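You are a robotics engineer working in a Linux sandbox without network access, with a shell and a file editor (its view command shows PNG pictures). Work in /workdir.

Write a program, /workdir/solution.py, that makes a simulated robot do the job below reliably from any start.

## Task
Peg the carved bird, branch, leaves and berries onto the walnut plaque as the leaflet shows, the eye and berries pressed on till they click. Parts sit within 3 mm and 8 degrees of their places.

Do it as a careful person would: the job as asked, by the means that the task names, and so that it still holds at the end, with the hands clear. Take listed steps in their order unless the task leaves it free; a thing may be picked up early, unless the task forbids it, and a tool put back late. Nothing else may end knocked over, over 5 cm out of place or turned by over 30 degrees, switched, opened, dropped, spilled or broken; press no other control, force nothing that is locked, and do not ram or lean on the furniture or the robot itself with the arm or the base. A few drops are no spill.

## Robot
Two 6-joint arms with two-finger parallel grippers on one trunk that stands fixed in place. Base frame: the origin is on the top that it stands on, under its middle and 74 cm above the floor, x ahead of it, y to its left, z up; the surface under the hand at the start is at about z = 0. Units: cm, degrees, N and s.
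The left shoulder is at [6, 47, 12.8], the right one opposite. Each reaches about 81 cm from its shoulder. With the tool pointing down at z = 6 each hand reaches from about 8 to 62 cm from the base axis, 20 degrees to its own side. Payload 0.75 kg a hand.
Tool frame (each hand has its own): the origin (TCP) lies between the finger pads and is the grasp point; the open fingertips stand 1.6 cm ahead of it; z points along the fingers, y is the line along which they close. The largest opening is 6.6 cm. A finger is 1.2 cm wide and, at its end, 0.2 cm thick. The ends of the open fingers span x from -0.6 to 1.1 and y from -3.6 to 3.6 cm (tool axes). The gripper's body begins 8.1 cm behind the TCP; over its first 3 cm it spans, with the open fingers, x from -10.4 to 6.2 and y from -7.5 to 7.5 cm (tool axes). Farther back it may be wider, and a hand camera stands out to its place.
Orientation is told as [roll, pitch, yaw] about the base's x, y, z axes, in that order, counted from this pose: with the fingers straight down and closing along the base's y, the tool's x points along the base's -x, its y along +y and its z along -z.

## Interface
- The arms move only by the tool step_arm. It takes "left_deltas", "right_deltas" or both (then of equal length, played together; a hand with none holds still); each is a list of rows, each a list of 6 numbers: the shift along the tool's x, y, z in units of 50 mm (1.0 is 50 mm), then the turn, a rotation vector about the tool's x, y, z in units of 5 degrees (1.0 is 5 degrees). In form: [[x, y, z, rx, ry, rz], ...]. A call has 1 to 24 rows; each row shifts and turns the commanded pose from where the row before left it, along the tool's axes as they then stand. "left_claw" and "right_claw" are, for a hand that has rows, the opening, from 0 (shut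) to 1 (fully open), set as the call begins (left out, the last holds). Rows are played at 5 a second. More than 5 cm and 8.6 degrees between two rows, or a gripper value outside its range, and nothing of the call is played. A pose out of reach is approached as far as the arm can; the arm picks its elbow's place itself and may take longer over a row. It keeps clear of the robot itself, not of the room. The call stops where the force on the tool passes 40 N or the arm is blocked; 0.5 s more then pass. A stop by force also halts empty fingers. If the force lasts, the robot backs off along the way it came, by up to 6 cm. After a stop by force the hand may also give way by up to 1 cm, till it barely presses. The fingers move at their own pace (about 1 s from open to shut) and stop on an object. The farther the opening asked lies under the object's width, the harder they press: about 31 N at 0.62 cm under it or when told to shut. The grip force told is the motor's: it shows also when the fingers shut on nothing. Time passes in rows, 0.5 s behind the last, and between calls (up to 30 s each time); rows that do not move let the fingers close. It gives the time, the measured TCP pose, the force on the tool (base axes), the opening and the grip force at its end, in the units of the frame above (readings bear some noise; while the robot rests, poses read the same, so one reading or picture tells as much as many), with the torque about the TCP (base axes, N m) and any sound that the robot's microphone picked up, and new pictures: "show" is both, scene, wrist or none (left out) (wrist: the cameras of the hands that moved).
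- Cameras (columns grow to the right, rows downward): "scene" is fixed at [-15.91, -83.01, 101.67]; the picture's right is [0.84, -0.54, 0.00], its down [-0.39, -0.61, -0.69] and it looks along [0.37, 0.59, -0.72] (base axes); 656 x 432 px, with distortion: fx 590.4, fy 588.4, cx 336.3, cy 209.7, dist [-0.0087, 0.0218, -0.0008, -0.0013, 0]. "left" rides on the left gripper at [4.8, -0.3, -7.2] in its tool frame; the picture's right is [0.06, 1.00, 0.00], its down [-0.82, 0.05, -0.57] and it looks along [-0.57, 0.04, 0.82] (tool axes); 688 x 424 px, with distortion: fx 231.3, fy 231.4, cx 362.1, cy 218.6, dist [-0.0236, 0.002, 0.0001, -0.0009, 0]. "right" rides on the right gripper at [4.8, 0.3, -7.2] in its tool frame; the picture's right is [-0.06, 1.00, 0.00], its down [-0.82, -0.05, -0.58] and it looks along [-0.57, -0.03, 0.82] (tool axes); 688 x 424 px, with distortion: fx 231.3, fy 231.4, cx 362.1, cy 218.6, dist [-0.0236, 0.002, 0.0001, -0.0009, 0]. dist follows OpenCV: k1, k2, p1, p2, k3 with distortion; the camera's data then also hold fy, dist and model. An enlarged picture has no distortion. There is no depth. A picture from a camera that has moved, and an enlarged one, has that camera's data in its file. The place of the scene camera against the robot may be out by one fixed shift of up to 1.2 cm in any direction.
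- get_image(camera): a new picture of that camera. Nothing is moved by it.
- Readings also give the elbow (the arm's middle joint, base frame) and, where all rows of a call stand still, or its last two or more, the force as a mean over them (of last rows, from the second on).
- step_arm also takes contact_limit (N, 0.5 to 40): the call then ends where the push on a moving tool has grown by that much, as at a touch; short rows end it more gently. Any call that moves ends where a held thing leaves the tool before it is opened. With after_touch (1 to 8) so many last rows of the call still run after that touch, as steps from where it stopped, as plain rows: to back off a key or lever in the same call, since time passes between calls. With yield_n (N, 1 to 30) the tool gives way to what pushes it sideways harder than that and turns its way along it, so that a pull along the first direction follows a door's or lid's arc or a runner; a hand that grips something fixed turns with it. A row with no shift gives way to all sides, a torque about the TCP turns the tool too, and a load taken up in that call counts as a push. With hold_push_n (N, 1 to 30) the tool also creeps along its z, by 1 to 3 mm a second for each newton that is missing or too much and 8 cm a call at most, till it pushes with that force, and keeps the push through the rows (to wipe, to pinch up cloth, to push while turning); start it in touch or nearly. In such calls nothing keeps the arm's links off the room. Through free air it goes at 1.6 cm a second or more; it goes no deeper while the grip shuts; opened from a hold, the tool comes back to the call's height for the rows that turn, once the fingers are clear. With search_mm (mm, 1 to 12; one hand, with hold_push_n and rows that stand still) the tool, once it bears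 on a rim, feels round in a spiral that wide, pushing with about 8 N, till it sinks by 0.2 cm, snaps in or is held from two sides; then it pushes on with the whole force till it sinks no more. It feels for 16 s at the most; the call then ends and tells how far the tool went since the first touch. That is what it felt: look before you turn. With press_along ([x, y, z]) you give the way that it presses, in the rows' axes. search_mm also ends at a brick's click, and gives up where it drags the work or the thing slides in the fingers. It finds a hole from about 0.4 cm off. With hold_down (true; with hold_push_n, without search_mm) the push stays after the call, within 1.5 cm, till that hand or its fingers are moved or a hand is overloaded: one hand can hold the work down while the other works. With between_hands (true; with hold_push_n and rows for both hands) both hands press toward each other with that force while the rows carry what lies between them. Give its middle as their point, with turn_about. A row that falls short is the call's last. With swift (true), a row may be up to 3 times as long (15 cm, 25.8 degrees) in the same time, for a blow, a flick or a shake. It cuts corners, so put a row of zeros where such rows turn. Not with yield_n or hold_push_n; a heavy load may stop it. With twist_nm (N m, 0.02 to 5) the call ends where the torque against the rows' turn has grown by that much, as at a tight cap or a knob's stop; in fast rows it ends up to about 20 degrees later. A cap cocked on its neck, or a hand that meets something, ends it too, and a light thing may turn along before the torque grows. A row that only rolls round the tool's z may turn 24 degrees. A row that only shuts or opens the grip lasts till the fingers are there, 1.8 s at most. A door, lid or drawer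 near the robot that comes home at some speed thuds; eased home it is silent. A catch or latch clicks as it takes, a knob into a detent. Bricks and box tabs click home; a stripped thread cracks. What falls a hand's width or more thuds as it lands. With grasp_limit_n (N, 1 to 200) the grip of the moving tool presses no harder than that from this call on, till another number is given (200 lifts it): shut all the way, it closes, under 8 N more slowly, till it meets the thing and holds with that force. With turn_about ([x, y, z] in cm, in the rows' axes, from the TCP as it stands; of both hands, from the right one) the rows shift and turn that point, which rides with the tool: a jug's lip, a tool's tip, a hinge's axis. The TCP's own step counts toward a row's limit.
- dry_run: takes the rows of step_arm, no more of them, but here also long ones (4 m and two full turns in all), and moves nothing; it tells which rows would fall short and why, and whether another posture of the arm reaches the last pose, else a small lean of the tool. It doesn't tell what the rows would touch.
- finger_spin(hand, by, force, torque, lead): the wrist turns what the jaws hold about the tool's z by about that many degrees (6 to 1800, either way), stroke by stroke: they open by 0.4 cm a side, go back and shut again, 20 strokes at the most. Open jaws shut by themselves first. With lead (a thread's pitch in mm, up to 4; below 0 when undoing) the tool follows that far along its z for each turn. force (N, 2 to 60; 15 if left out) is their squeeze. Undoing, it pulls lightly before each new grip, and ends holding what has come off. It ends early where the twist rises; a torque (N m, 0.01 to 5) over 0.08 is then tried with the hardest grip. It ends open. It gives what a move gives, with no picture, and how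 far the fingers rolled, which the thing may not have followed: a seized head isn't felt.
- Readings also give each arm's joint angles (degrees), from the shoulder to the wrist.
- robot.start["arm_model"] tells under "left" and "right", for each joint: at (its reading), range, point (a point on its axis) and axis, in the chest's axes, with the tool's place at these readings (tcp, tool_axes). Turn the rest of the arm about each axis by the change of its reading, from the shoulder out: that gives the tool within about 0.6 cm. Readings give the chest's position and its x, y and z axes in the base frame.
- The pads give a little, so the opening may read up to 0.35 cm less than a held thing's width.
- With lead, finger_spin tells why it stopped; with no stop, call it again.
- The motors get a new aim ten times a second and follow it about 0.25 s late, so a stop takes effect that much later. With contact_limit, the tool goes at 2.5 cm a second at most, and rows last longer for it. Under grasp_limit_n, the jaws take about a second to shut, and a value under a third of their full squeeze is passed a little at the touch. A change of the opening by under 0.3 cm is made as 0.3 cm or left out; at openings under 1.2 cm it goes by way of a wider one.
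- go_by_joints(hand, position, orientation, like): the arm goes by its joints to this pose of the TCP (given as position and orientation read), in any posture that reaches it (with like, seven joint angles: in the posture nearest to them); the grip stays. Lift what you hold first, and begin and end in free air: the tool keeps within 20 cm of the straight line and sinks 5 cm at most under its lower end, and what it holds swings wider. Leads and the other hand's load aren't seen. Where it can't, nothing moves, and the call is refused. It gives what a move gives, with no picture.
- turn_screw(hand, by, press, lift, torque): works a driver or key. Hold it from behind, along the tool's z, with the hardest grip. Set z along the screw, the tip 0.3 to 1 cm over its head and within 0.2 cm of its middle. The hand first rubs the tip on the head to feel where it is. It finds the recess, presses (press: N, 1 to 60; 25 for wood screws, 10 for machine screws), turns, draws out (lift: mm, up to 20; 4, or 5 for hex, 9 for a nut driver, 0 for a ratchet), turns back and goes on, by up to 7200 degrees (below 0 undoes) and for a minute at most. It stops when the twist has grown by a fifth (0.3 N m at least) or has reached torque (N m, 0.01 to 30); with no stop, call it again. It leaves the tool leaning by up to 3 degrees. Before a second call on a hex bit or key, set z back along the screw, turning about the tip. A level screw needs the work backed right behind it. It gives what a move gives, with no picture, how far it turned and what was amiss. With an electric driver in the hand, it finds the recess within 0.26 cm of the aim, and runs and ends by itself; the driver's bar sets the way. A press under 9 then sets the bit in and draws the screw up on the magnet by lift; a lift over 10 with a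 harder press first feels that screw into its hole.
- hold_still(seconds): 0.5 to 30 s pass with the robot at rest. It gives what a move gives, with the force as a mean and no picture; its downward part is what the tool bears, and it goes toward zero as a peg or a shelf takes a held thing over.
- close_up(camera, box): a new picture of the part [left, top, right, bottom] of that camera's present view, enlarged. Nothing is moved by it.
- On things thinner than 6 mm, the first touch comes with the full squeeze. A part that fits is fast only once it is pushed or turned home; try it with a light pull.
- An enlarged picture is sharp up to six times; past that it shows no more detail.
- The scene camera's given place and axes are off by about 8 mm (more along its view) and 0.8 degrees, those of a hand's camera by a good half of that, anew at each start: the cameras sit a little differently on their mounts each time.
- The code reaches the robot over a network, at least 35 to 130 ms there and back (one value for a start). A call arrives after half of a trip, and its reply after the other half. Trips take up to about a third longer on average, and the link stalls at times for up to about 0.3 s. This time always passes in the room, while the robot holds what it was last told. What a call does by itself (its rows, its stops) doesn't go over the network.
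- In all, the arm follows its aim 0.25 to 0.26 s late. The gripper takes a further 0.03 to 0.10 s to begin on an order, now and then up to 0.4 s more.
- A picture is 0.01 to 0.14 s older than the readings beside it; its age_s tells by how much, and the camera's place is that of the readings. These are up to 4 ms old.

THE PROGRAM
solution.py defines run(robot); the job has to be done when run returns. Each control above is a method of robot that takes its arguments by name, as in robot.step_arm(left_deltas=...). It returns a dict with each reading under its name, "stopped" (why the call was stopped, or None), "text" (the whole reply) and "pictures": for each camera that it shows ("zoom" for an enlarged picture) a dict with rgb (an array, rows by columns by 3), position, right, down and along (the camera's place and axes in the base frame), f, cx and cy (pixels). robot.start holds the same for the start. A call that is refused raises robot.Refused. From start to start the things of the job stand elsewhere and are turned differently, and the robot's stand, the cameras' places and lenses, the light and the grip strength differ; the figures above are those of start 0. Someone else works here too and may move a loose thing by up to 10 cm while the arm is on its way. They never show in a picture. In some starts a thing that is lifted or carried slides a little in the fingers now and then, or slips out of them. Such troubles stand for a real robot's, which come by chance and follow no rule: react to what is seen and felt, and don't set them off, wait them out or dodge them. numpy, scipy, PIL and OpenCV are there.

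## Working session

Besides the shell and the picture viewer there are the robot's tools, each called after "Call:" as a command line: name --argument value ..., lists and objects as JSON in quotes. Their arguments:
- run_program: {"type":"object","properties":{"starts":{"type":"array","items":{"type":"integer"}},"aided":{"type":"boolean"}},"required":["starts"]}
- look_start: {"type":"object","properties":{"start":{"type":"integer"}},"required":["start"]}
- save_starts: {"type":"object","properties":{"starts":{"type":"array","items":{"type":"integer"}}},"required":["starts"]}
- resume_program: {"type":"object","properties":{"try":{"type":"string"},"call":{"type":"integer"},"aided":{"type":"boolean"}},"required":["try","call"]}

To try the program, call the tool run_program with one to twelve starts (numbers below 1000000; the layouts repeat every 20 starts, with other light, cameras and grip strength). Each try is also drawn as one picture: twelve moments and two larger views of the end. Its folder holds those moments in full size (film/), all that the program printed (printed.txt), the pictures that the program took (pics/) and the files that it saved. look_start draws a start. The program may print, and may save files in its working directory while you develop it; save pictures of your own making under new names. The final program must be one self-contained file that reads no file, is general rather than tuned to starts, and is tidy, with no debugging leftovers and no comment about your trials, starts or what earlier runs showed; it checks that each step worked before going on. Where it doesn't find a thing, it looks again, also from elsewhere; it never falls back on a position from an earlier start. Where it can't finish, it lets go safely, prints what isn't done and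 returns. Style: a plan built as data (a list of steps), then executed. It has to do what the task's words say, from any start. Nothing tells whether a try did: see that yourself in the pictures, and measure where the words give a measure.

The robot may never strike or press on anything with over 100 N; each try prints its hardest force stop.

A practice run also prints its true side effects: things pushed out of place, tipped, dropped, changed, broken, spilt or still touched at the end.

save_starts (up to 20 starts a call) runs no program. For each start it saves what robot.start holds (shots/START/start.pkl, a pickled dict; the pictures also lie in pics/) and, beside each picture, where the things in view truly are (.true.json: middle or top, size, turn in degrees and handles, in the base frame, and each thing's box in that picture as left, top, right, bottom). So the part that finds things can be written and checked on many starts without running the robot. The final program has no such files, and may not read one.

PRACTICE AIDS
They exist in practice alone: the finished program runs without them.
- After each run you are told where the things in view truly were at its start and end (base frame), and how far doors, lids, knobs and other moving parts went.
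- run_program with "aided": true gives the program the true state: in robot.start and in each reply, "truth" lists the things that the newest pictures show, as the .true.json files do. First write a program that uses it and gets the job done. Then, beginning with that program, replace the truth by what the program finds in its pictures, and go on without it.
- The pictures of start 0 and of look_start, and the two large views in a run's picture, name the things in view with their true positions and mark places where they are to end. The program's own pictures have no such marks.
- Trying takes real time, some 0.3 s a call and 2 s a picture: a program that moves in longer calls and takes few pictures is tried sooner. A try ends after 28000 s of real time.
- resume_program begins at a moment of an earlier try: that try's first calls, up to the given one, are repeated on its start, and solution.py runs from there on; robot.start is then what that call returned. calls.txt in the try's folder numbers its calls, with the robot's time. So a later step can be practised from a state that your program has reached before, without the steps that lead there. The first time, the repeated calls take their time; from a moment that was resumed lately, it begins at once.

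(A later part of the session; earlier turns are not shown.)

```bash
cd /workdir && cat src/85_skills.py src/90_run.py
```

```text
# --------------------------------------------------------------------------------- handling parts

# Weights, in the tool's axes, for fitting a part that sits fast between the fingers and one that has slid.
HELD_FAST = np.diag(1 / np.r_[0.3, 0.3, 0.015, np.radians([0.05, 0.1, 5])] ** 2)
HELD_SLID = np.diag(1 / np.r_[0.3, 0.3, 0.3, np.radians([0.1, 5, 5])] ** 2)
# Where the hand aims, beside the place that it sees, in its successive goes at a peg: tool x, tool y and yaw.
PEG_TRIALS = [(0, 0, 0), (0, 0, 0), (0.11, 0, 2), (-0.11, 0, -2), (0, 0.1, -2), (0, -0.1, 2),
              (0.22, 0, 0), (-0.22, 0, 0)]
# The pushes, in turn, that seat a part, that click home a held one, and that click home one under the fingertips.
SEATING, CLICKING, PRESSING = (4, 8), (11, 14), (4, 8, 11, 14, 17, 20, 23, 26, 29)
SQUEEZE_TO_MOVE, SQUEEZE_TO_PEG = 12, 200
ASKEW = 6 * DEG      # a seated part that is turned farther than this is set anew


@dataclass
class Hold:
    """A part between an arm's fingers, posed in the tool's frame."""
    arm: Arm
    part: Part
    pose: np.ndarray
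    grip: Grip
    clicks: int          # the arm's count of clicks when it took the part

    @property
    def caught(self):
        """The part has clicked home, so it must not be lifted."""
        return self.arm.clicks > self.clicks

    @property
    def kind(self):
        return self.part.kind

    @property
    def lost(self):
        return self.arm.opening < 0.5 * min(self.grip.width, 1.6)

    @property
    def hull(self):
        return hand_hull(round(self.grip.width, 1))


def check_hold(worker, hold):
    """See how the part now sits between the fingers; tells whether it was seen."""
    arm, kind = hold.arm, hold.kind
    if hold.lost:
        raise Setback("the part is not between the fingers")
    frame = np.kron(np.eye(2), hold.pose[:3, :3])
    weights = [frame.T @ weight @ frame for weight in (HELD_FAST, HELD_SLID)]
    T, score, view = worker.track(arm, kind, arm.tool @ hold.pose, *weights)
    if score < 0.65:
        slides = [shift(x, 0, z) @ about(FINGERTIP - 0.4 * UP, [0, pitch * DEG, 0])
                  for x, z, pitch in product((-0.5, 0, 0.5), (-0.3, 0, 0.4), range(-36, 37, 18))]
        slides += [about(FINGERTIP, UP * yaw * DEG) for yaw in (-22, -15, -8, 8, 15, 22)]
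        fits = [fit_part(view, kind, arm.fingers @ slide @ hold.pose, LEANING, FAR_REACHES[1:]) for slide in slides]
        seen, better = max(fits, key=lambda fit: fit[1])
        log('slid?', better, tw(inv(hold.pose) @ inv(arm.fingers) @ seen))  #DEV
        if better > score + 0.2:
            T, score = view.camera @ seen, better
            mark(view, kind, seen)  #DEV
    if score > 0.45:
        hold.pose = inv(arm.tool) @ T
    return score > 0.45


def is_slight(change):
    return np.linalg.norm(change[:3, 3]) < 0.3 and np.linalg.norm(twist(change)[3:]) < 6 * DEG


def come_over(worker, part, step):
    """Choose a move, bring the hand over the part and see it from there; gives the move."""
    TAG[0] = 'over'  #DEV
    for attempt in range(3):
        planner = Planner(worker.arms, worker.bench, part, step)
        move = planner.next_move()
        if move is None:
            part.urgent, part.score = False, 0.9 * part.score
            raise Setback("there is no way to take the part")
        log('MOVE', step.name, move.cost, move.arm.side, 'final' if move.final else where(step.kind, move.end), tw(move.grip.tool), move.grip.opening)  #DEV
        worker.use(move.arm)
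        worker.fly(move.arm, shift(0, 0, 3.5) @ move.start @ move.grip.tool)
        level = abs(move.start[2, 2]) > 0.999 or part.kind.round
        weights = (ON_SIDE,) * 2 if on_side(part.kind, move.start) else (LEVEL if level else LEANING, LEANING)
        seen, score, _ = worker.track(move.arm, part.kind, part.pose @ inv(planner.start) @ move.start, *weights)
        if score < 0.45:
            break
        part.pose = seen = levelled(part.kind, seen, planner.heights) if level else seen
        start = worker.bench.on_floor(part.kind, seen)
        if is_slight(inv(move.start) @ start) or (attempt or part.kind.round) and strain(
                move.arm, start @ move.grip.tool, move.grip.hull, planner.heights) < np.inf:
            worker.bench.tried.append(start @ move.grip.tool)
            move.start = seen
            return move
    worker.bench.tried.append(move.start @ move.grip.tool)
    raise Setback("the part was not seen clearly from the hand")


def pick(worker, part, move):
    """Take the part and lift it a little."""
    TAG[0] = 'pick'  #DEV
    arm, grip = move.arm, move.grip
    goal = move.start @ grip.tool
    part.urgent = True
    arm.set_opening(grip.opening)
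    arm.go(shift(*2.2 * approach(goal)) @ goal, 1.0)
    arm.centre(goal, FINGERTIP, 0.12)
    arm.lower(goal, FINGERTIP, 0.4, 5)
    arm.centre(goal, FINGERTIP, 0.15)
    if arm.lower(goal, FINGERTIP, -0.15 * on_side(part.kind, move.start), 5, slack=0.1) > 0.4:
        raise Setback("the fingers met something beside the part")
    arm.set_opening(0, SQUEEZE_TO_PEG if move.final else SQUEEZE_TO_MOVE)
    log('gripped', arm.opening, 'of', grip.width, tw(inv(goal) @ arm.tool))  #DEV
    held = inv(arm.tool) @ move.start
    held[1, 3] = inv(grip.tool)[1, 3]
    worker.hold = hold = Hold(arm, part, held, grip, arm.clicks)
    arm.go(shift(0, 0, 2.5) @ arm.tool, 1.0)
    check_hold(worker, hold)
    return hold


def let_go(worker, hold):
    """Leave the held part where it is."""
    arm = hold.arm
    hold.part.pose = arm.tool @ hold.pose
    arm.set_opening(arm.opening + 2 * FINGER_ROOMS[0])
    worker.hold = None
    arm.go(shift(*3.5 * approach(arm.tool)) @ arm.tool, 1.0)
    arm.set_opening(WIDEST)


def carry(worker, hold, T):
    worker.fly(hold.arm, T @ inv(hold.pose), apply(hold.pose, hold.kind.shape.corners), hold.part)


def set_down(worker, hold, spot, hand):
    """Lay the held part on this spot of the mat, with the hand turned so."""
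    def end():
        return resting(hold.kind, lift(spot[:2], MAT_TOP), hand @ hold.pose[:3, :3])

    TAG[0] = 'down'  #DEV
    carry(worker, hold, shift(0, 0, 2.5) @ end())
    check_hold(worker, hold)
    arm, goal = hold.arm, end() @ inv(hold.pose)
    arm.go(shift(0, 0, 1.2) @ goal, 1.0)
    arm.lower(goal, hold.pose[:3, 3], -0.25, 2.5)
    log('set down', arm.height_over(goal, hold.pose[:3, 3]), arm.force)  #DEV
    arm.ease()
    let_go(worker, hold)


def put_aside(worker, hold):
    """Lay the held part on a free spot of the mat, with the hand leaning as it does now."""
    arm, planner = hold.arm, Planner(worker.arms, worker.bench, hold.part)
    for spot, yaw in product(planner.spots(), np.radians([0, 45, -45, 90, -90, 135, -135, 180])):
        hand = turn([0, 0, yaw]) @ arm.tool[:3, :3]
        end = resting(hold.kind, spot, hand @ hold.pose[:3, :3])
        tool = shift(0, 0, 0.6) @ end @ inv(hold.pose)
        if planner.is_free(end) and strain(arm, tool, hold.hull, planner.heights) < np.inf:
            return set_down(worker, hold, spot, hand)
    raise Failure("there is no room to lay the part down")


def aim_at_peg(worker, hold, step, place):
    """The tool's pose that seats the held part, from a fresh look at the part and the plaque."""
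    if not check_hold(worker, hold):
        raise Setback("the part was not seen between the fingers")
    goal = worker.locate_plaque(hold.arm, hold) @ place @ inv(hold.pose)
    heights = worker.bench.heights(hold.part, step)
    slid = not is_slight(hold.grip.tool @ hold.pose)
    if slid and strain(hold.arm, shift(0, 0, 0.25) @ goal, hold.hull, heights) == np.inf:
        raise Setback("the part has slid too far in the fingers")
    return goal


def peg(worker, hold, step, place):
    """Set the held part on its peg and push it home."""
    TAG[0] = 'peg'  #DEV
    arm = hold.arm
    carry(worker, hold, shift(0, 0, step.peg + 2.5) @ worker.bench.plaque @ place)
    goal = aim_at_peg(worker, hold, step, place)
    for x, y, yaw in PEG_TRIALS:
        arm.go(shift(0, 0, step.peg + 1.0) @ goal, 1.0)
        goal = aim_at_peg(worker, hold, step, place)
        point = apply(hold.pose, lift(np.mean(step.kind.holes, 0), 0))
        aside = lift(goal[:2, :2] @ [x, y], 0)
        aim = shift(*aside) @ about(apply(goal, point), UP * yaw * DEG * (len(step.kind.holes) == 1)) @ goal
        arm.lower(aim, point, step.peg + 0.25, 4)
        arm.centre(aim, point, 0.05)
        arm.lower(aim, point, step.peg - 0.2, 3)
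        arm.lower(aim, point, 0.05, 3, slack=0.12)
        if not hold.caught:
            arm.bear_down(point, SEATING)
        left = arm.height_over(aim, point)
        log('entered', step.name, (x, y, yaw), left, np.round((apply(goal, point) - apply(arm.tool, point)) * 10, 1), arm.force)  #DEV
        entered = left < (0.55 * step.peg if step.click else 0.25)
        if entered and step.click and not hold.caught:
            arm.bear_down(point, CLICKING)
        arm.ease()
        if entered or hold.caught:
            return let_go(worker, hold)
    raise Setback("the part would not go onto its peg")


def press(worker, step, T):
    """Press the part at this seat down onto its peg with the shut fingertips; tells whether it was felt to be down."""
    TAG[0] = 'press'  #DEV
    top = apply(T, [*np.mean(step.kind.holes, 0), step.kind.shape.size[2]])
    heights = worker.bench.heights(covering=step)
    tools = [hand_pose(top, yaw * DEG, lean * DEG) @ shift(*-FINGERTIP)
             for lean, yaw in product((0, 15, -15), range(0, 360, 30))]
    options = [(strain(arm, shift(0, 0, 0.6) @ tool, hand_hull(0), heights) + 600 * (1 + tool[2, 2]), arm, tool)
               for arm, tool in product(worker.arms_for(top), tools)]
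    cost, arm, goal = min(options, key=lambda option: option[0])
    if cost == np.inf:
        raise Setback("the part cannot be pressed")
    worker.use(arm)
    worker.fly(arm, shift(0, 0, 3.5) @ goal)
    seen, score, view = worker.track(arm, step.kind, T, LEVEL, LEANING)
    if score > 0.45:
        goal = shift(*view.toward(apply(seen @ inv(T), top), top[2]) - top) @ goal
    clicks = arm.clicks
    arm.set_opening(0)
    arm.lower(goal, FINGERTIP, step.peg + 0.3, 4)
    arm.centre(goal, FINGERTIP, 0.08)
    arm.lower(goal, FINGERTIP, 0.1, 3, slack=0.05)
    if arm.clicks == clicks:
        arm.bear_down(FINGERTIP, PRESSING if step.click else SEATING)
    left = arm.height_over(goal, FINGERTIP)
    log('pressed', left, arm.force, tilt_of(goal) / DEG)  #DEV
    arm.ease()
    arm.go(shift(0, 0, 3.5) @ arm.tool, 1.0)
    arm.set_opening(WIDEST)
    return left < 0.25


def seat_error(worker, step, place):
    """How the step's part sits, as a twist from its place; None where the busy arm's camera does not see it there.

    The sideways error is the one that the part has if it is down: a view from above tells little of its height.
    """
    TAG[0] = 'verify'  #DEV
    plaque, placed = worker.locate_plaque(worker.busy), worker.bench.placed
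    others = [Part(part.kind, plaque @ part.pose) for name, part in placed.items() if name not in (step.name, step.on)]
    T, score, view = worker.track(worker.busy, step.kind, plaque @ place, LEVEL, LEANING, others)
    seen, due = (apply(where, step.kind.shape.middle) for where in (T, plaque @ place))
    error = twist(inv(plaque @ place) @ shift(*view.toward(seen, due[2]) - seen) @ T)
    error[2] = seen[2] - due[2]
    log('seat', step.name, np.round(error / np.repeat([.1, DEG], 3), 1))  #DEV
    return error if score > 0.4 else None


def settle(worker, step, place, clicks, felt_down):
    """Make sure that the part sits home on its peg, pressing it where it does not; tells whether it does."""
    for presses in range(4):
        if step.click and worker.clicks > clicks:
            worker.bench.note_placed(step, place)
            return True
        error = seat_error(worker, step, place)
        if error is None or np.hypot(*error[:2]) > 0.45 or np.linalg.norm(error[3:5]) > 15 * DEG:
            return False
        if not step.kind.round and abs(error[5]) > ASKEW:
            return False
        if felt_down and not step.click and error[2] < 0.55 and np.hypot(*error[:2]) < 0.25:
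            worker.bench.note_placed(step, place @ flat_pose(*error[:2], 0, error[5]))
            return True
        if presses < 3:
            felt_down = press(worker, step, worker.bench.plaque @ place)
    return False


def recover(worker):
    """Leave the busy hand empty, open and clear of the bench."""
    TAG[0] = 'recover'  #DEV
    for _ in range(3):
        try:
            arm, hold = worker.busy, worker.hold
            if hold and hold.caught:
                arm.ease()
                return let_go(worker, hold)
            if hold:
                arm.set_opening(0)
                hold.part.pose = arm.tool @ hold.pose
                hold.part.pose[2, 3] += worker.bench.floor(hold.part.middle) + 0.7 - hold.part.middle[2]
            if hold and not hold.lost:
                put_aside(worker, hold)
            else:
                worker.hold = None
                if room_below(worker.bench.heights(), arm.tool, hand_hull(WIDEST)) < 1:
                    arm.go(shift(0, 0, 2.5) @ arm.tool, 1.0)
                arm.set_opening(WIDEST)
            return
        except Setback:
            log('RECOVER FAILED', sys.exc_info()[1])  #DEV
            continue
    raise Failure("the hand cannot get clear")


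def advance(worker, step, clicks):
    """Take the next move toward seating a step's part; tells whether the part then sits home."""
    bench = worker.bench
    if bench.plaque_lost:
        worker.find_plaque()
    place = bench.place_of(step)
    if step.click and worker.clicks > clicks:
        return settle(worker, step, place, clicks, True)
    part = worker.find(step.kind)
    off = inv(bench.plaque @ place) @ part.pose
    aligned = tilt_of(off) < 12 * DEG and (step.kind.round or abs(yaw_of(off)) < ASKEW)
    if aligned and np.hypot(*off[:2, 3]) < 0.35:
        if settle(worker, step, place @ flat_pose(0, 0, 0, yaw_of(off) * step.kind.round), clicks, False):
            return True
    move = come_over(worker, part, step)
    hold = pick(worker, part, move)
    if not move.final:
        set_down(worker, hold, move.end[:3, 3], (move.end @ move.grip.tool)[:3, :3])
        return False
    place = inv(bench.plaque) @ move.end
    peg(worker, hold, step, place)
    if not settle(worker, step, place, clicks, True):
        raise Setback("the part does not sit home on its peg")
    return True


def fit_step(worker, step):
    """Bring one part to its place, trying again after setbacks."""
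    clicks = worker.clicks
    for _ in range(16):
        try:
            if advance(worker, step, clicks):
                return
        except Setback as setback:
            log('SETBACK', setback)  #DEV
            print(f"Setback with the {step.name}: {setback}.")
            recover(worker)
    raise Failure("there were too many setbacks")


def still_seated(worker, step):
    """Look once more at a part that was placed, and from a second side where the first view is in doubt."""
    bench = worker.bench
    place = bench.place_of(step)
    for target, distance in ((bench.plaque, 21), (bench.plaque @ place, 16), (bench.plaque @ place, 13)):
        if any(worker.face(arm, target[:3, 3], distance) for arm in worker.arms_for(target[:3, 3])):
            error = seat_error(worker, step, place)
            if error is not None and np.hypot(*error[:2]) < 0.25 and (step.kind.round or abs(error[5]) < ASKEW):
                return True
    return False


def review(worker):
    """Check the finished plaque: press home what has popped out, and strike off what no longer sits in its place."""
    for _ in range(3):
        try:
            if worker.bench.plaque_lost:
                worker.find_plaque()
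            for step in CATCHES:
                if worker.clicks < len(CATCHES):
                    press(worker, step, worker.bench.plaque @ worker.bench.place_of(step))
            doubtful = [step for step in PLAN if not step.click or worker.clicks < len(CATCHES)]
            for step in [step for step in doubtful if not still_seated(worker, step)]:
                log('UNSEATED', step.name)  #DEV
                del worker.bench.placed[step.name]
            return
        except Setback as setback:
            log('SETBACK', setback)  #DEV
            print(f"Setback while checking the plaque: {setback}.")
            recover(worker)
    raise Failure("the finished plaque could not be checked")


def stand_clear(worker):
    """Lay down what is still held, and take the busy hand back to its rest."""
    try:
        if worker.hold:
            recover(worker)
    except Failure:
        worker.busy.set_opening(WIDEST)
    try:
        worker.use(None)
    except Setback:
        print("A hand could not go back to its rest.")


def run(robot):
    arms = [Arm(robot, side) for side in ("left", "right")]
    worker = Worker(arms, None)
    try:
        worker.bench = Bench(calibrate(arms))
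        for _ in range(3):
            for step in PLAN:
                if step.name not in worker.bench.placed:
                    fit_step(worker, step)
            review(worker)
            if len(worker.bench.placed) == len(PLAN):
                break
        if worker.clicks < len(CATCHES):
            raise Failure("the eye or a berry has not clicked home")
    except (Failure, Setback, robot.Refused) as trouble:
        print(f"Stopped: {trouble}.")
    stand_clear(worker)
    undone = [step.name for step in PLAN if not worker.bench or step.name not in worker.bench.placed]
    print("Not done: " + ", ".join(undone) + "." if undone else "All parts are on the plaque.")
```

```bash
cd /workdir && cat src/75_grips.py src/55_servo.py
```

```text
# --------------------------------------------------------------------------------- choosing grips

FINGER_ROOMS = (0.6, 0.35)    # how far each open finger stands off the part: as a rule, and in a tight spot
ROOMY = 2.4                   # a grip is roomy where the fingers could open so much wider than the part
CAMERA_IN_TOOL = np.array([4.8, 0, -7.2])


@dataclass(eq=False)
class Grip:
    tool: np.ndarray     # the tool's pose in the part's frame
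    width: float
    opening: float
    cost: float

    @property
    def hull(self):
        return hand_hull(round(self.width, 1), round(self.opening, 1))


def grips_at(kind, point, orientation, depth, cost):
    """The grips whose pads close on this point, so deep behind their tips; none where the part would squirt out."""
    tool = pose(orientation, point) @ shift(-FINGERTIP[0], 0, depth - FINGERTIP[2])
    x, y, z = (apply(inv(tool), kind.shape.points) - FINGERTIP).T
    inner, pad, outer = (y[(abs(x) < half) & (z < 0.3)] for half in (0.3, 0.55, 0.7))
    if len(inner) < 4:
        return []
    slope, width = max(outer.max() - inner.max(), inner.min() - outer.min()) / 0.4, np.ptp(pad)
    return [Grip(tool @ shift(0, (pad.min() + pad.max()) / 2, 0), width, width + 2 * room,
                 cost + 8 * slope ** 2 + 8 * (FINGER_ROOMS[0] - room))
            for room in FINGER_ROOMS if slope < 0.4 and width + 2 * room < WIDEST]


@lru_cache(maxsize=None)
def top_grips(kind, roll, yaws, leans, offsets, cants=(0,), gaps=(0.25, 0.5)):
    """Grips from above on a part that lies with this roll; the hand leans along its pads and is canted across them."""
    rolled = pose(turn([roll * DEG, 0, 0]))
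    bottom = apply(rolled, kind.shape.corners)[:, 2].min()
    middle = apply(rolled, [0, 0, kind.shape.middle[2]])
    grips = []
    for yaw, lean, cant, offset, gap in product(*map(np.radians, (yaws, leans, cants)), offsets, gaps):
        height = gap + 0.5 * abs(np.sin(lean)) + 0.3 * np.cos(lean) + abs(cant)
        if height < kind.shape.size[2] - 0.15:
            point = [offset * np.cos(yaw), middle[1] + offset * np.sin(yaw), bottom + height]
            T = inv(rolled) @ hand_pose(point, yaw, lean)
            cost = (lean / (22 * DEG)) ** 2 + abs(cant) / (3 * DEG)
            cost += 6 * (gap - 0.25) + 4 * abs(offset) / kind.shape.size[0]
            grips += grips_at(kind, T[:3, 3], T[:3, :3] @ turn([cant, 0, 0]), 0.3, cost)
    for grip in grips:
        sight = apply(inv(grip.tool), kind.shape.corners) - CAMERA_IN_TOOL
        grip.cost += 3 * ((sight[:, 0] / sight[:, 2]).max() > 0.08)
    return grips


def pegging_grips(kind):
    return top_grips(kind, 0, (0,) if kind.round else (0, 180), range(-40, 41, 10), kind.grip_points)


def moving_grips(kind, roll):
    if kind.round:
        yaws = (0, 90, 180, 270) if roll % 180 else (0,)
        return top_grips(kind, roll, yaws, range(-40, 41, 10), (-0.25, 0, 0.25), (0, -12, 12))
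    offsets = tuple(np.linspace(-1, 1, 9) * kind.shape.size[0] / 3)
    return top_grips(kind, roll, range(0, 360, 15), (-30, -15, 0, 15, 30), offsets, (0, -12, 12))


def tipping_grips(kind, roll):
    """Grips on the upper half of a bar, from which it can be set down on its edge to topple over."""
    return top_grips(kind, roll, (0, 180), (-20, 0, 20), kind.grip_points, gaps=(0.9, 1.0))


def end_grips_at(kind, tool, cost):
    """The grips with the tool at this pose that have both ends of the part well inside the pads, facing each other."""
    X = apply(inv(tool), kind.shape.points) - FINGERTIP
    inside = np.minimum(0.5 - 0.15 * X[:, 2] - abs(X[:, 0]), -X[:, 2])
    low, high = X[inside > -0.3, 1].min(initial=0), X[inside > -0.3, 1].max(initial=0)
    ends = [(inside > 0) & (abs(X[:, 1] - y) < 0.04) for y in (low, high)]
    bite, width = min(inside[end].max(initial=0) for end in ends), high - low
    if bite < 0.12:
        return []
    askew = np.linalg.norm(X[ends[0], None, ::2] - X[ends[1], ::2], axis=2).min() / width
    return [Grip(tool @ shift(0, (low + high) / 2, 0), width, width + 2 * room,
                 cost + 10 * max(0, 0.4 - bite) + (askew / 0.1) ** 2 + 8 * (FINGER_ROOMS[0] - room))
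            for room in FINGER_ROOMS if askew < 0.25 and width + 2 * room < WIDEST]


@lru_cache(maxsize=None)
def rolling_grips(kind, roll, pitch):
    """The best grips on the ends of a part that lies so, for each lean from which the hand can roll it upright."""
    T, floor = lying(kind, 0 * UP, 0, roll, pitch), height_map([])
    middle, grips = (0, 0, 0.45 * kind.shape.size[2]), []
    for side, lean, yaw in product((1, -1) if abs(roll) > 135 else (np.sign(roll),), range(25, 51, 5), (90, -90)):
        hand = turn([(side * lean - roll) * DEG, 0, 0]) @ hand_pose((0, 0, 0), yaw * DEG)[:3, :3]
        options = []
        for skew, x, z in product(range(-16, 17, 4), np.arange(-0.45, 0.5, 0.15), np.arange(0, 1, 0.15)):
            tool = pose(turn([0, 0, skew * DEG]) @ hand, middle) @ shift(*[x, 0, z] - FINGERTIP)
            options += end_grips_at(kind, tool, (skew / 20) ** 2 + abs(x) + z)
        clear = (grip for grip in sorted(options, key=lambda grip: grip.cost)
                 if room_below(floor, T @ grip.tool, grip.hull) > 0.04)
        grips += islice(clear, 2)
    return grips


def roll_of(T):
    """A part's roll about its length, to the nearest quarter turn, in degrees."""
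    roll = int(90 * round(np.arctan2(T[2, 1], T[2, 2]) / DEG / 90))
    return 180 if roll == -180 else roll


def same_poses(kind, T):
    """The poses that look alike: an upright bead may be turned at will."""
    if not kind.round or T[2, 2] < 0.7:
        return [T]
    return [T @ flat_pose(0, 0, 0, spin * DEG - yaw_of(T)) for spin in range(0, 360, 15)]


def strain(arm, tool, hull, heights):
    """How awkward it is for the arm to come down to this pose; infinite where it cannot."""
    if tool[2, 2] > -0.6:
        return np.inf
    room = room_below(heights, tool, hull)
    q, over = (arm.joints_for(shift(0, 0, z) @ tool) if room > 0 else None for z in (0, 3.5))
    if q is None or over is None:
        return np.inf
    stretch, lean, twisted = np.degrees([0.96 - over[2], np.arccos(-tool[2, 2] * 0.9999), abs(q[5])])
    return (max(0, stretch) / 18) ** 2 + (max(0, lean - 30) / 15) ** 2 + max(0, twisted - 150) / 20


def best_pose(arm, kind, T, grip, heights):
    """The least strain of this grip on a part at this pose, and the part's pose that gives it."""
    def cost(tool):
        crowded = room_below(heights, tool, hand_hull(round(grip.width + ROOMY, 1))) < 0
        return strain(arm, tool, grip.hull, heights) + 2 * crowded

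    return min(((cost(option @ grip.tool), option) for option in same_poses(kind, T)), key=lambda choice: choice[0])


@dataclass
class Move:
    """One carry of a part: onto its peg, or to a spot from which it is taken anew."""
    cost: float
    arm: Arm
    grip: Grip
    start: np.ndarray
    end: np.ndarray
    final: bool


def resting(kind, spot, rotation):
    """The pose of a part that is turned so and touches the floor at this spot's height."""
    return pose(rotation, spot - UP * (kind.shape.corners @ rotation[2]).min())


def lying(kind, spot, yaw, roll, pitch=0):
    return resting(kind, spot, Rotation.from_euler("xyz", [roll, pitch, yaw], degrees=True).as_matrix())


class Planner:
    """Chooses how a part gets to the peg of a step."""

    def __init__(self, arms, bench, part, step=None):
        self.arms, self.bench, self.part, self.kind = arms, bench, part, part.kind
        self.start, self.heights = bench.on_floor(part.kind, part.pose), bench.heights(without=part)
        unclear = height_map([footprint(other.kind, other.pose, 1) for other in bench.unclear])
        bare = (abs(self.heights - MAT_TOP) < 0.01) & (unclear == 0)
        self.free_mat = cv2.distanceTransform(bare.astype(np.uint8), cv2.DIST_L2, 3) / MAP_SCALE
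        if step:
            seat, heights = bench.plaque @ bench.place_of(step), bench.heights(without=part, covering=step)
            endings = [(*best_pose(arm, self.kind, seat, grip, heights), arm, grip)
                       for arm in arms for grip in pegging_grips(self.kind)]
            self.endings = [ending for ending in endings if ending[0] < np.inf]

    def taking(self, arm, T, grip):
        """The least cost of this grip on the part at this pose, and the pose; what was tried before costs more."""
        cost, start = best_pose(arm, self.kind, T, grip, self.heights)
        for tool in self.bench.tried if cost < np.inf else ():
            change = inv(tool) @ start @ grip.tool
            cost += 1.5 * (np.linalg.norm(change[:3, 3]) < 1.2 and np.trace(change[:3, :3]) > 1 + 2 * np.cos(18 * DEG))
        return cost + grip.cost, start

    def direct(self, T):
        """The best move from this pose straight onto the peg, or None."""
        best = None
        for cost, seat, arm, grip in sorted(self.endings, key=lambda ending: ending[0] + ending[3].cost):
            if roll_of(T) == 0 and (best is None or cost + grip.cost < best.cost):
                more, start = self.taking(arm, T, grip)
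                if cost + more < (best.cost if best else np.inf):
                    best = Move(cost + more, arm, grip, start, seat, True)
        return best

    def holds(self, T, grips):
        """The grips that can take the part at this pose, cheapest first."""
        options = [(*self.taking(arm, T, grip), arm, grip) for arm in self.arms for grip in grips
                   if (T @ grip.tool)[2, 2] < -0.6]
        return sorted((option for option in options if option[0] < np.inf), key=lambda option: option[0])

    def spots(self):
        """Free places on the mat, the near and roomy ones first."""
        steps = np.stack(np.meshgrid(np.arange(-31, 32, 2.5), np.arange(-8, 15, 2.5)), -1).reshape(-1, 2)
        points = apply(self.bench.plaque, lift(steps, MAT_TOP - PLAQUE_TOP))
        room = height_at(self.free_mat, points)
        points, room = points[room > 2.5], room[room > 2.5]
        points = points[np.argsort(np.linalg.norm(points - self.part.middle, axis=1) - 4 * np.minimum(room, 6))]
        return [*points[:16], *points[16::4]]

    def is_free(self, T):
        return height_at(self.free_mat, apply(T, self.kind.shape.corners)).min() > 1.2

    def rolling_holds(self, T):
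        if self.kind.bar:
            return self.holds(T, tipping_grips(self.kind, roll_of(T)))
        roll, pitch = np.degrees([np.arctan2(T[2, 1], T[2, 2]), -np.arcsin(T[2, 0])])
        return self.holds(T, rolling_grips(self.kind, 5 * round(roll / 5), 2 * round(pitch / 2)))

    def outlook(self, T):
        """The cost of going on from this pose."""
        if roll_of(T) == 0:
            move = self.direct(T)
            return move.cost if move else np.inf
        return min([hold[0] for hold in self.rolling_holds(T)], default=np.inf)

    def set_down(self, holds, rolls):
        """The best move with one of these holds that leaves the part with one of these rolls, or None.

        With each roll come the roll and the pitch that the part makes up for by itself once it is let go.
        """
        best, outlooks = None, {}
        for rank, spot in enumerate(self.spots()):
            for (roll, short, pitch), yaw in product(rolls, range(0, 360, 30)):
                end = lying(self.kind, spot, yaw, roll + short, pitch)
                for cost, start, arm, grip in holds if self.is_free(end) else ():
                    cost += 0.15 * rank + (short / 10) ** 2 + (pitch / 8) ** 2
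                    if cost < (best.cost if best else np.inf):
                        cost += strain(arm, end @ grip.tool, grip.hull, self.heights)
                    if cost < (best.cost if best else np.inf):
                        if (rank, yaw, roll) not in outlooks:
                            outlooks[rank, yaw, roll] = self.outlook(lying(self.kind, spot, yaw, roll))
                        cost += outlooks[rank, yaw, roll]
                    if cost < (best.cost if best else np.inf):
                        best = Move(cost, arm, grip, start, end, False)
            if best and rank >= 3:
                break
        return best

    def next_move(self):
        T, roll = self.start, roll_of(self.start)
        if roll == 0:
            move = self.direct(T)
            if move is None or move.cost > 7:
                detour = self.set_down(self.holds(T, moving_grips(self.kind, 0))[:8], [(0, 0, 0)])
                move = detour if detour and (move is None or detour.cost + 2 < move.cost) else move
            return move
        if self.kind.bar:
            rolls = [(end, short * np.sign(end or roll), 0)
                     for end, short in product((90, -90) if roll == 180 else (0,), (40, 45))]
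        elif roll == 180:
            rolls = [(side, short * np.sign(side), pitch)
                     for side, short, pitch in product((90, -90), (0, 10), (0, -8, 8))]
        else:
            rolls = [(0, short * np.sign(roll), 0) for short in (0, 10, 20)]
        return (self.set_down(self.rolling_holds(T), rolls)
                or self.set_down(self.holds(T, moving_grips(self.kind, roll))[:8], [(roll, 0, 0)]))


# How far each joint's aim lies from its angle while it turns down and while it turns up.
LAG = np.radians([[-0.17, -1.7, -0.5, -0.25, -0.2, -0.25], [0.17, 0.35, 0.5, 0.25, 0.3, 0.25]])
# The torque, in N cm, that each joint gives for a radian between its aim and its angle.
STIFFNESS = np.array([4300, 26500, 22700, 1040, 3700, 1040])
STILL = [0.0] * 6
ROW_UNITS = np.repeat([5, 5 * DEG], 3)
WIDEST = 6.6
HARDEST_PUSH = 34


def approach(tool):
    """The steepest way up that slides along the pads."""
    return unit(UP - tool[2, 1] * tool[:3, 1])


class Arm:
    """One arm with its camera.  Poses are true ones: the readings corrected by self.errors."""

    def __init__(self, robot, side):
        self.robot, self.side, self.sign = robot, side, 1 if side == "left" else -1
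        self.chain = Chain(robot.start, side)
        self.lens = robot.start["pictures"][side]
        self.mount = inv(read_tool(robot.start, side)) @ View(self.lens).read
        self.fingers = inv(self.mount)
        self.errors = np.zeros(15)
        self.mat = MAT_TONE
        self.clicks = 0
        self.note(robot.start)
        self.aim = self.q + LAG.mean(0)

    def note(self, reply):
        angles = np.radians(reply[self.side + "_joint angles"])[JOINTS]
        q = self.chain.inverse(read_tool(reply, self.side), angles)
        self.q = angles if q is None else q
        self.opening = reply[self.side + "_gripper_width"]
        self.force = np.array(reply[self.side + "_contact_force"])
        self.listen(reply)
        self.reply = reply  #DEV
        odd(self, reply)  #DEV

    def listen(self, reply):
        """Count the catches that have taken, less those that have come out again."""
        for line in reply["text"].splitlines():
            if line.startswith("heard"):
                self.clicks += line.count("snap") + line.count("click") - line.count("pop")

    def camera_at(self, q, errors):
        return shift(*errors[6:9]) @ self.chain.forward(q + errors[:6]) @ self.mount @ from_twist(errors[9:])

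    def tool_at(self, q):
        return self.camera_at(q, self.errors) @ self.fingers

    @property
    def tool(self):
        return self.tool_at(self.q)

    @property
    def camera(self):
        return self.camera_at(self.q, self.errors)

    def reading_for(self, tool):
        """The pose that the robot reads when the tool is truly at this one."""
        return shift(*-self.errors[6:9]) @ tool @ inv(self.mount @ from_twist(self.errors[9:]) @ self.fingers)

    def joints_for(self, tool):
        """The joint readings that bring the tool to this pose, or None where it is out of easy reach."""
        q = self.chain.solve(self.reading_for(tool))
        return None if q is None else q - self.errors[:6]

    def rows_between(self, start, end, stride):
        """Rows for step_arm that lead the aim from these joint angles to those, each joint at an even pace."""
        count = 1
        while True:
            poses = [self.chain.forward(aim) for aim in np.linspace(start, end, count + 1)]
            steps = np.array([twist(inv(a) @ b) for a, b in zip(poses, poses[1:])])
            excess = (np.linalg.norm(steps.reshape(-1, 2, 3), axis=2) / [stride, 8 * DEG]).max()
            if excess <= 1:
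                return (steps / ROW_UNITS).tolist()
            count = int(count * excess) + 1

    def play(self, aims, stride=4.0):
        """Lead the motors' aim through these joint angles."""
        rows = [row for a, b in zip([self.aim, *aims], aims) for row in self.rows_between(a, b, stride)]
        rows += [STILL] * (len(rows) > 1)
        for first in range(0, len(rows), 24):
            reply = self.robot.step_arm(**{self.side + "_deltas": rows[first:first + 24]})
            self.note(reply)
            if reply["stopped"] or "out of reach" in reply["text"]:
                log('STOP', [l for l in reply['text'].splitlines() if 'reach' in l], np.round(self.q / DEG), np.round(np.array(aims) / DEG).tolist())  #DEV
                self.aim = self.q
                raise Setback(f"the arm was stopped ({reply['stopped'] or 'out of reach'})")
        self.aim = aims[-1]

    def travel(self, path, stride=4.0):
        """Go through these joint angles, aiming beyond each by what the joints' friction holds back."""
        self.play([q + np.where(end > start, LAG[1], LAG[0])
                   for start, end in zip([self.q, *path], path) for q in (start, end)], stride)

    def go(self, tool, stride=4.0):
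        """Go straight to a pose; one that is close by need not be within easy reach."""
        q = self.joints_for(tool)
        if q is None:
            q = self.chain.inverse(self.reading_for(tool), self.q)
            if q is None or abs(q - self.q).max() > 25 * DEG:
                raise Setback("a pose is out of reach")
            q -= self.errors[:6]
        self.travel([q], stride)

    def nudge(self, offset, rotation=(0, 0, 0)):
        """Shift and turn the aim a little, in the base's axes."""
        T = self.chain.forward(self.aim)
        aim = self.chain.inverse(pose(turn(rotation) @ T[:3, :3], T[:3, 3] + offset), self.aim)
        if aim is None:
            raise Setback("a pose is out of reach")
        self.play([aim], 1.0)

    def miss(self, goal, point, down=0.0):
        """How far a point of the tool is from the line on which the fingers come down to goal."""
        error = apply(goal, point) - apply(self.tool, point)
        way = approach(goal)
        return error[:2] + way[:2] / way[2] * max(0.0, -error[2] - down)

    def steer(self, goal, point, down, slack=0.0):
        """One short step that lowers the aim and draws a point of the tool to within slack of its line."""
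        error = self.miss(goal, point, down)
        error *= max(0.0, 1 - slack / (np.linalg.norm(error) + 1e-9))
        askew = turn_vector(goal[:3, :3] @ self.tool[:3, :3].T)
        trace(self, 'steer', apply(goal, point) - apply(self.tool, point), goal)  #DEV
        self.nudge([*np.clip(0.7 * error, -0.4, 0.4), -down], 0.5 * askew * (np.linalg.norm(askew) > 1.2 * DEG))

    def centre(self, goal, point, tolerance):
        """Bring a point of the tool straight over its place."""
        for _ in range(10):
            if np.linalg.norm(self.miss(goal, point)) < tolerance:
                break
            self.steer(goal, point, 0)

    def height_over(self, goal, point):
        return (apply(self.tool, point) - apply(goal, point))[2]

    def lower(self, goal, point, until, push, slack=0.0):
        """Go down until the point is so high over its place, or the hand pushes so hard; gives the height left."""
        free, clicks = np.clip(self.force[2], 4, 8), self.clicks
        for _ in range(40):
            before = self.height_over(goal, point)
            if before < until + 0.08 or self.force[2] > free + push or self.clicks > clicks:
                break
            self.steer(goal, point, np.clip(0.4 * (before - until), 0.18, 0.25 if slack else 0.6), slack)
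            if before - self.height_over(goal, point) > 0.08:
                free = np.clip(self.force[2], 2, 8)
        return self.height_over(goal, point)

    def lean(self, aim):
        """Change the push on what the hand bears on; tells whether it went without a stop, which ends the push."""
        try:
            self.play([aim], 1.0)
        except Setback:
            return False
        return True

    def bear_down(self, point, pushes):
        """Press straight down with a point of the tool, harder and harder, until a catch takes or the point slips off.

        Each joint gives just its torque for the force, so the hand yields sideways and does not cock the part.
        """
        clicks, start = self.clicks, apply(self.tool, point)
        lag = np.where(np.arange(6) == 1, LAG[1], LAG.mean(0))
        for push in pushes:
            _, axes, points = self.chain.frames(self.q + self.errors[:6])
            torques = np.cross(axes, apply(self.tool, point) - self.errors[6:9] - points) @ (-push * UP)
            stopped = not self.lean(self.q + lag + torques / STIFFNESS)
            log('  bear', push, np.round(apply(self.tool, point), 2), self.force, self.clicks - clicks)  #DEV
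            slipped = np.hypot(*(apply(self.tool, point) - start)[:2]) > 0.45
            if stopped or slipped or self.clicks > clicks or self.force[2] > HARDEST_PUSH:
                break

    def ease(self):
        """Take back most of the push, without moving and without pulling."""
        self.lean(0.35 * self.aim + 0.65 * (self.q + LAG.mean(0)))

    def set_opening(self, opening, squeeze=None):
        """Open or shut the fingers; a squeeze that is given holds from now on."""
        order = {self.side + "_deltas": [STILL], self.side + "_claw": float(np.clip(opening / WIDEST, 0, 1))}
        self.note(self.robot.step_arm(**order, **{"grasp_limit_n": squeeze} if squeeze else {}))

    def look(self, points=None, margin=0.0):
        """An enlarged picture of the part of the view that holds these points."""
        camera = self.camera
        height, width = self.lens["rgb"].shape[:2]
        box = np.array([60, 0, width - 28, height - 64])
        if points is not None:
            X = apply(inv(camera), points)
            depth = np.maximum(X[:, 2:], 1)
            pixels = X[:, :2] / depth * self.lens["f"] + [self.lens["cx"], self.lens["cy"]]
            spare = margin * self.lens["f"] / depth
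            size = np.array([width, height])
            low, high = np.clip((pixels - spare).min(0), 0, size), np.clip((pixels + spare).max(0), 0, size)
            half = size / 2 * np.clip(((high - low) / size).max(), 1 / 6, 1)
            middle = np.clip((low + high) / 2, half, size - half)
            box = np.r_[middle - half, middle + half]
        reply = self.robot.close_up(camera=self.side, box=np.rint(box).astype(int).tolist())
        self.listen(reply)
        view = View(reply["pictures"]["zoom"])
        view.camera, view.mat = camera, self.mat
        view.hidden = finger_mask(view, self.fingers, self.opening)
        keep(self, view, reply)  #DEV
        return view
```

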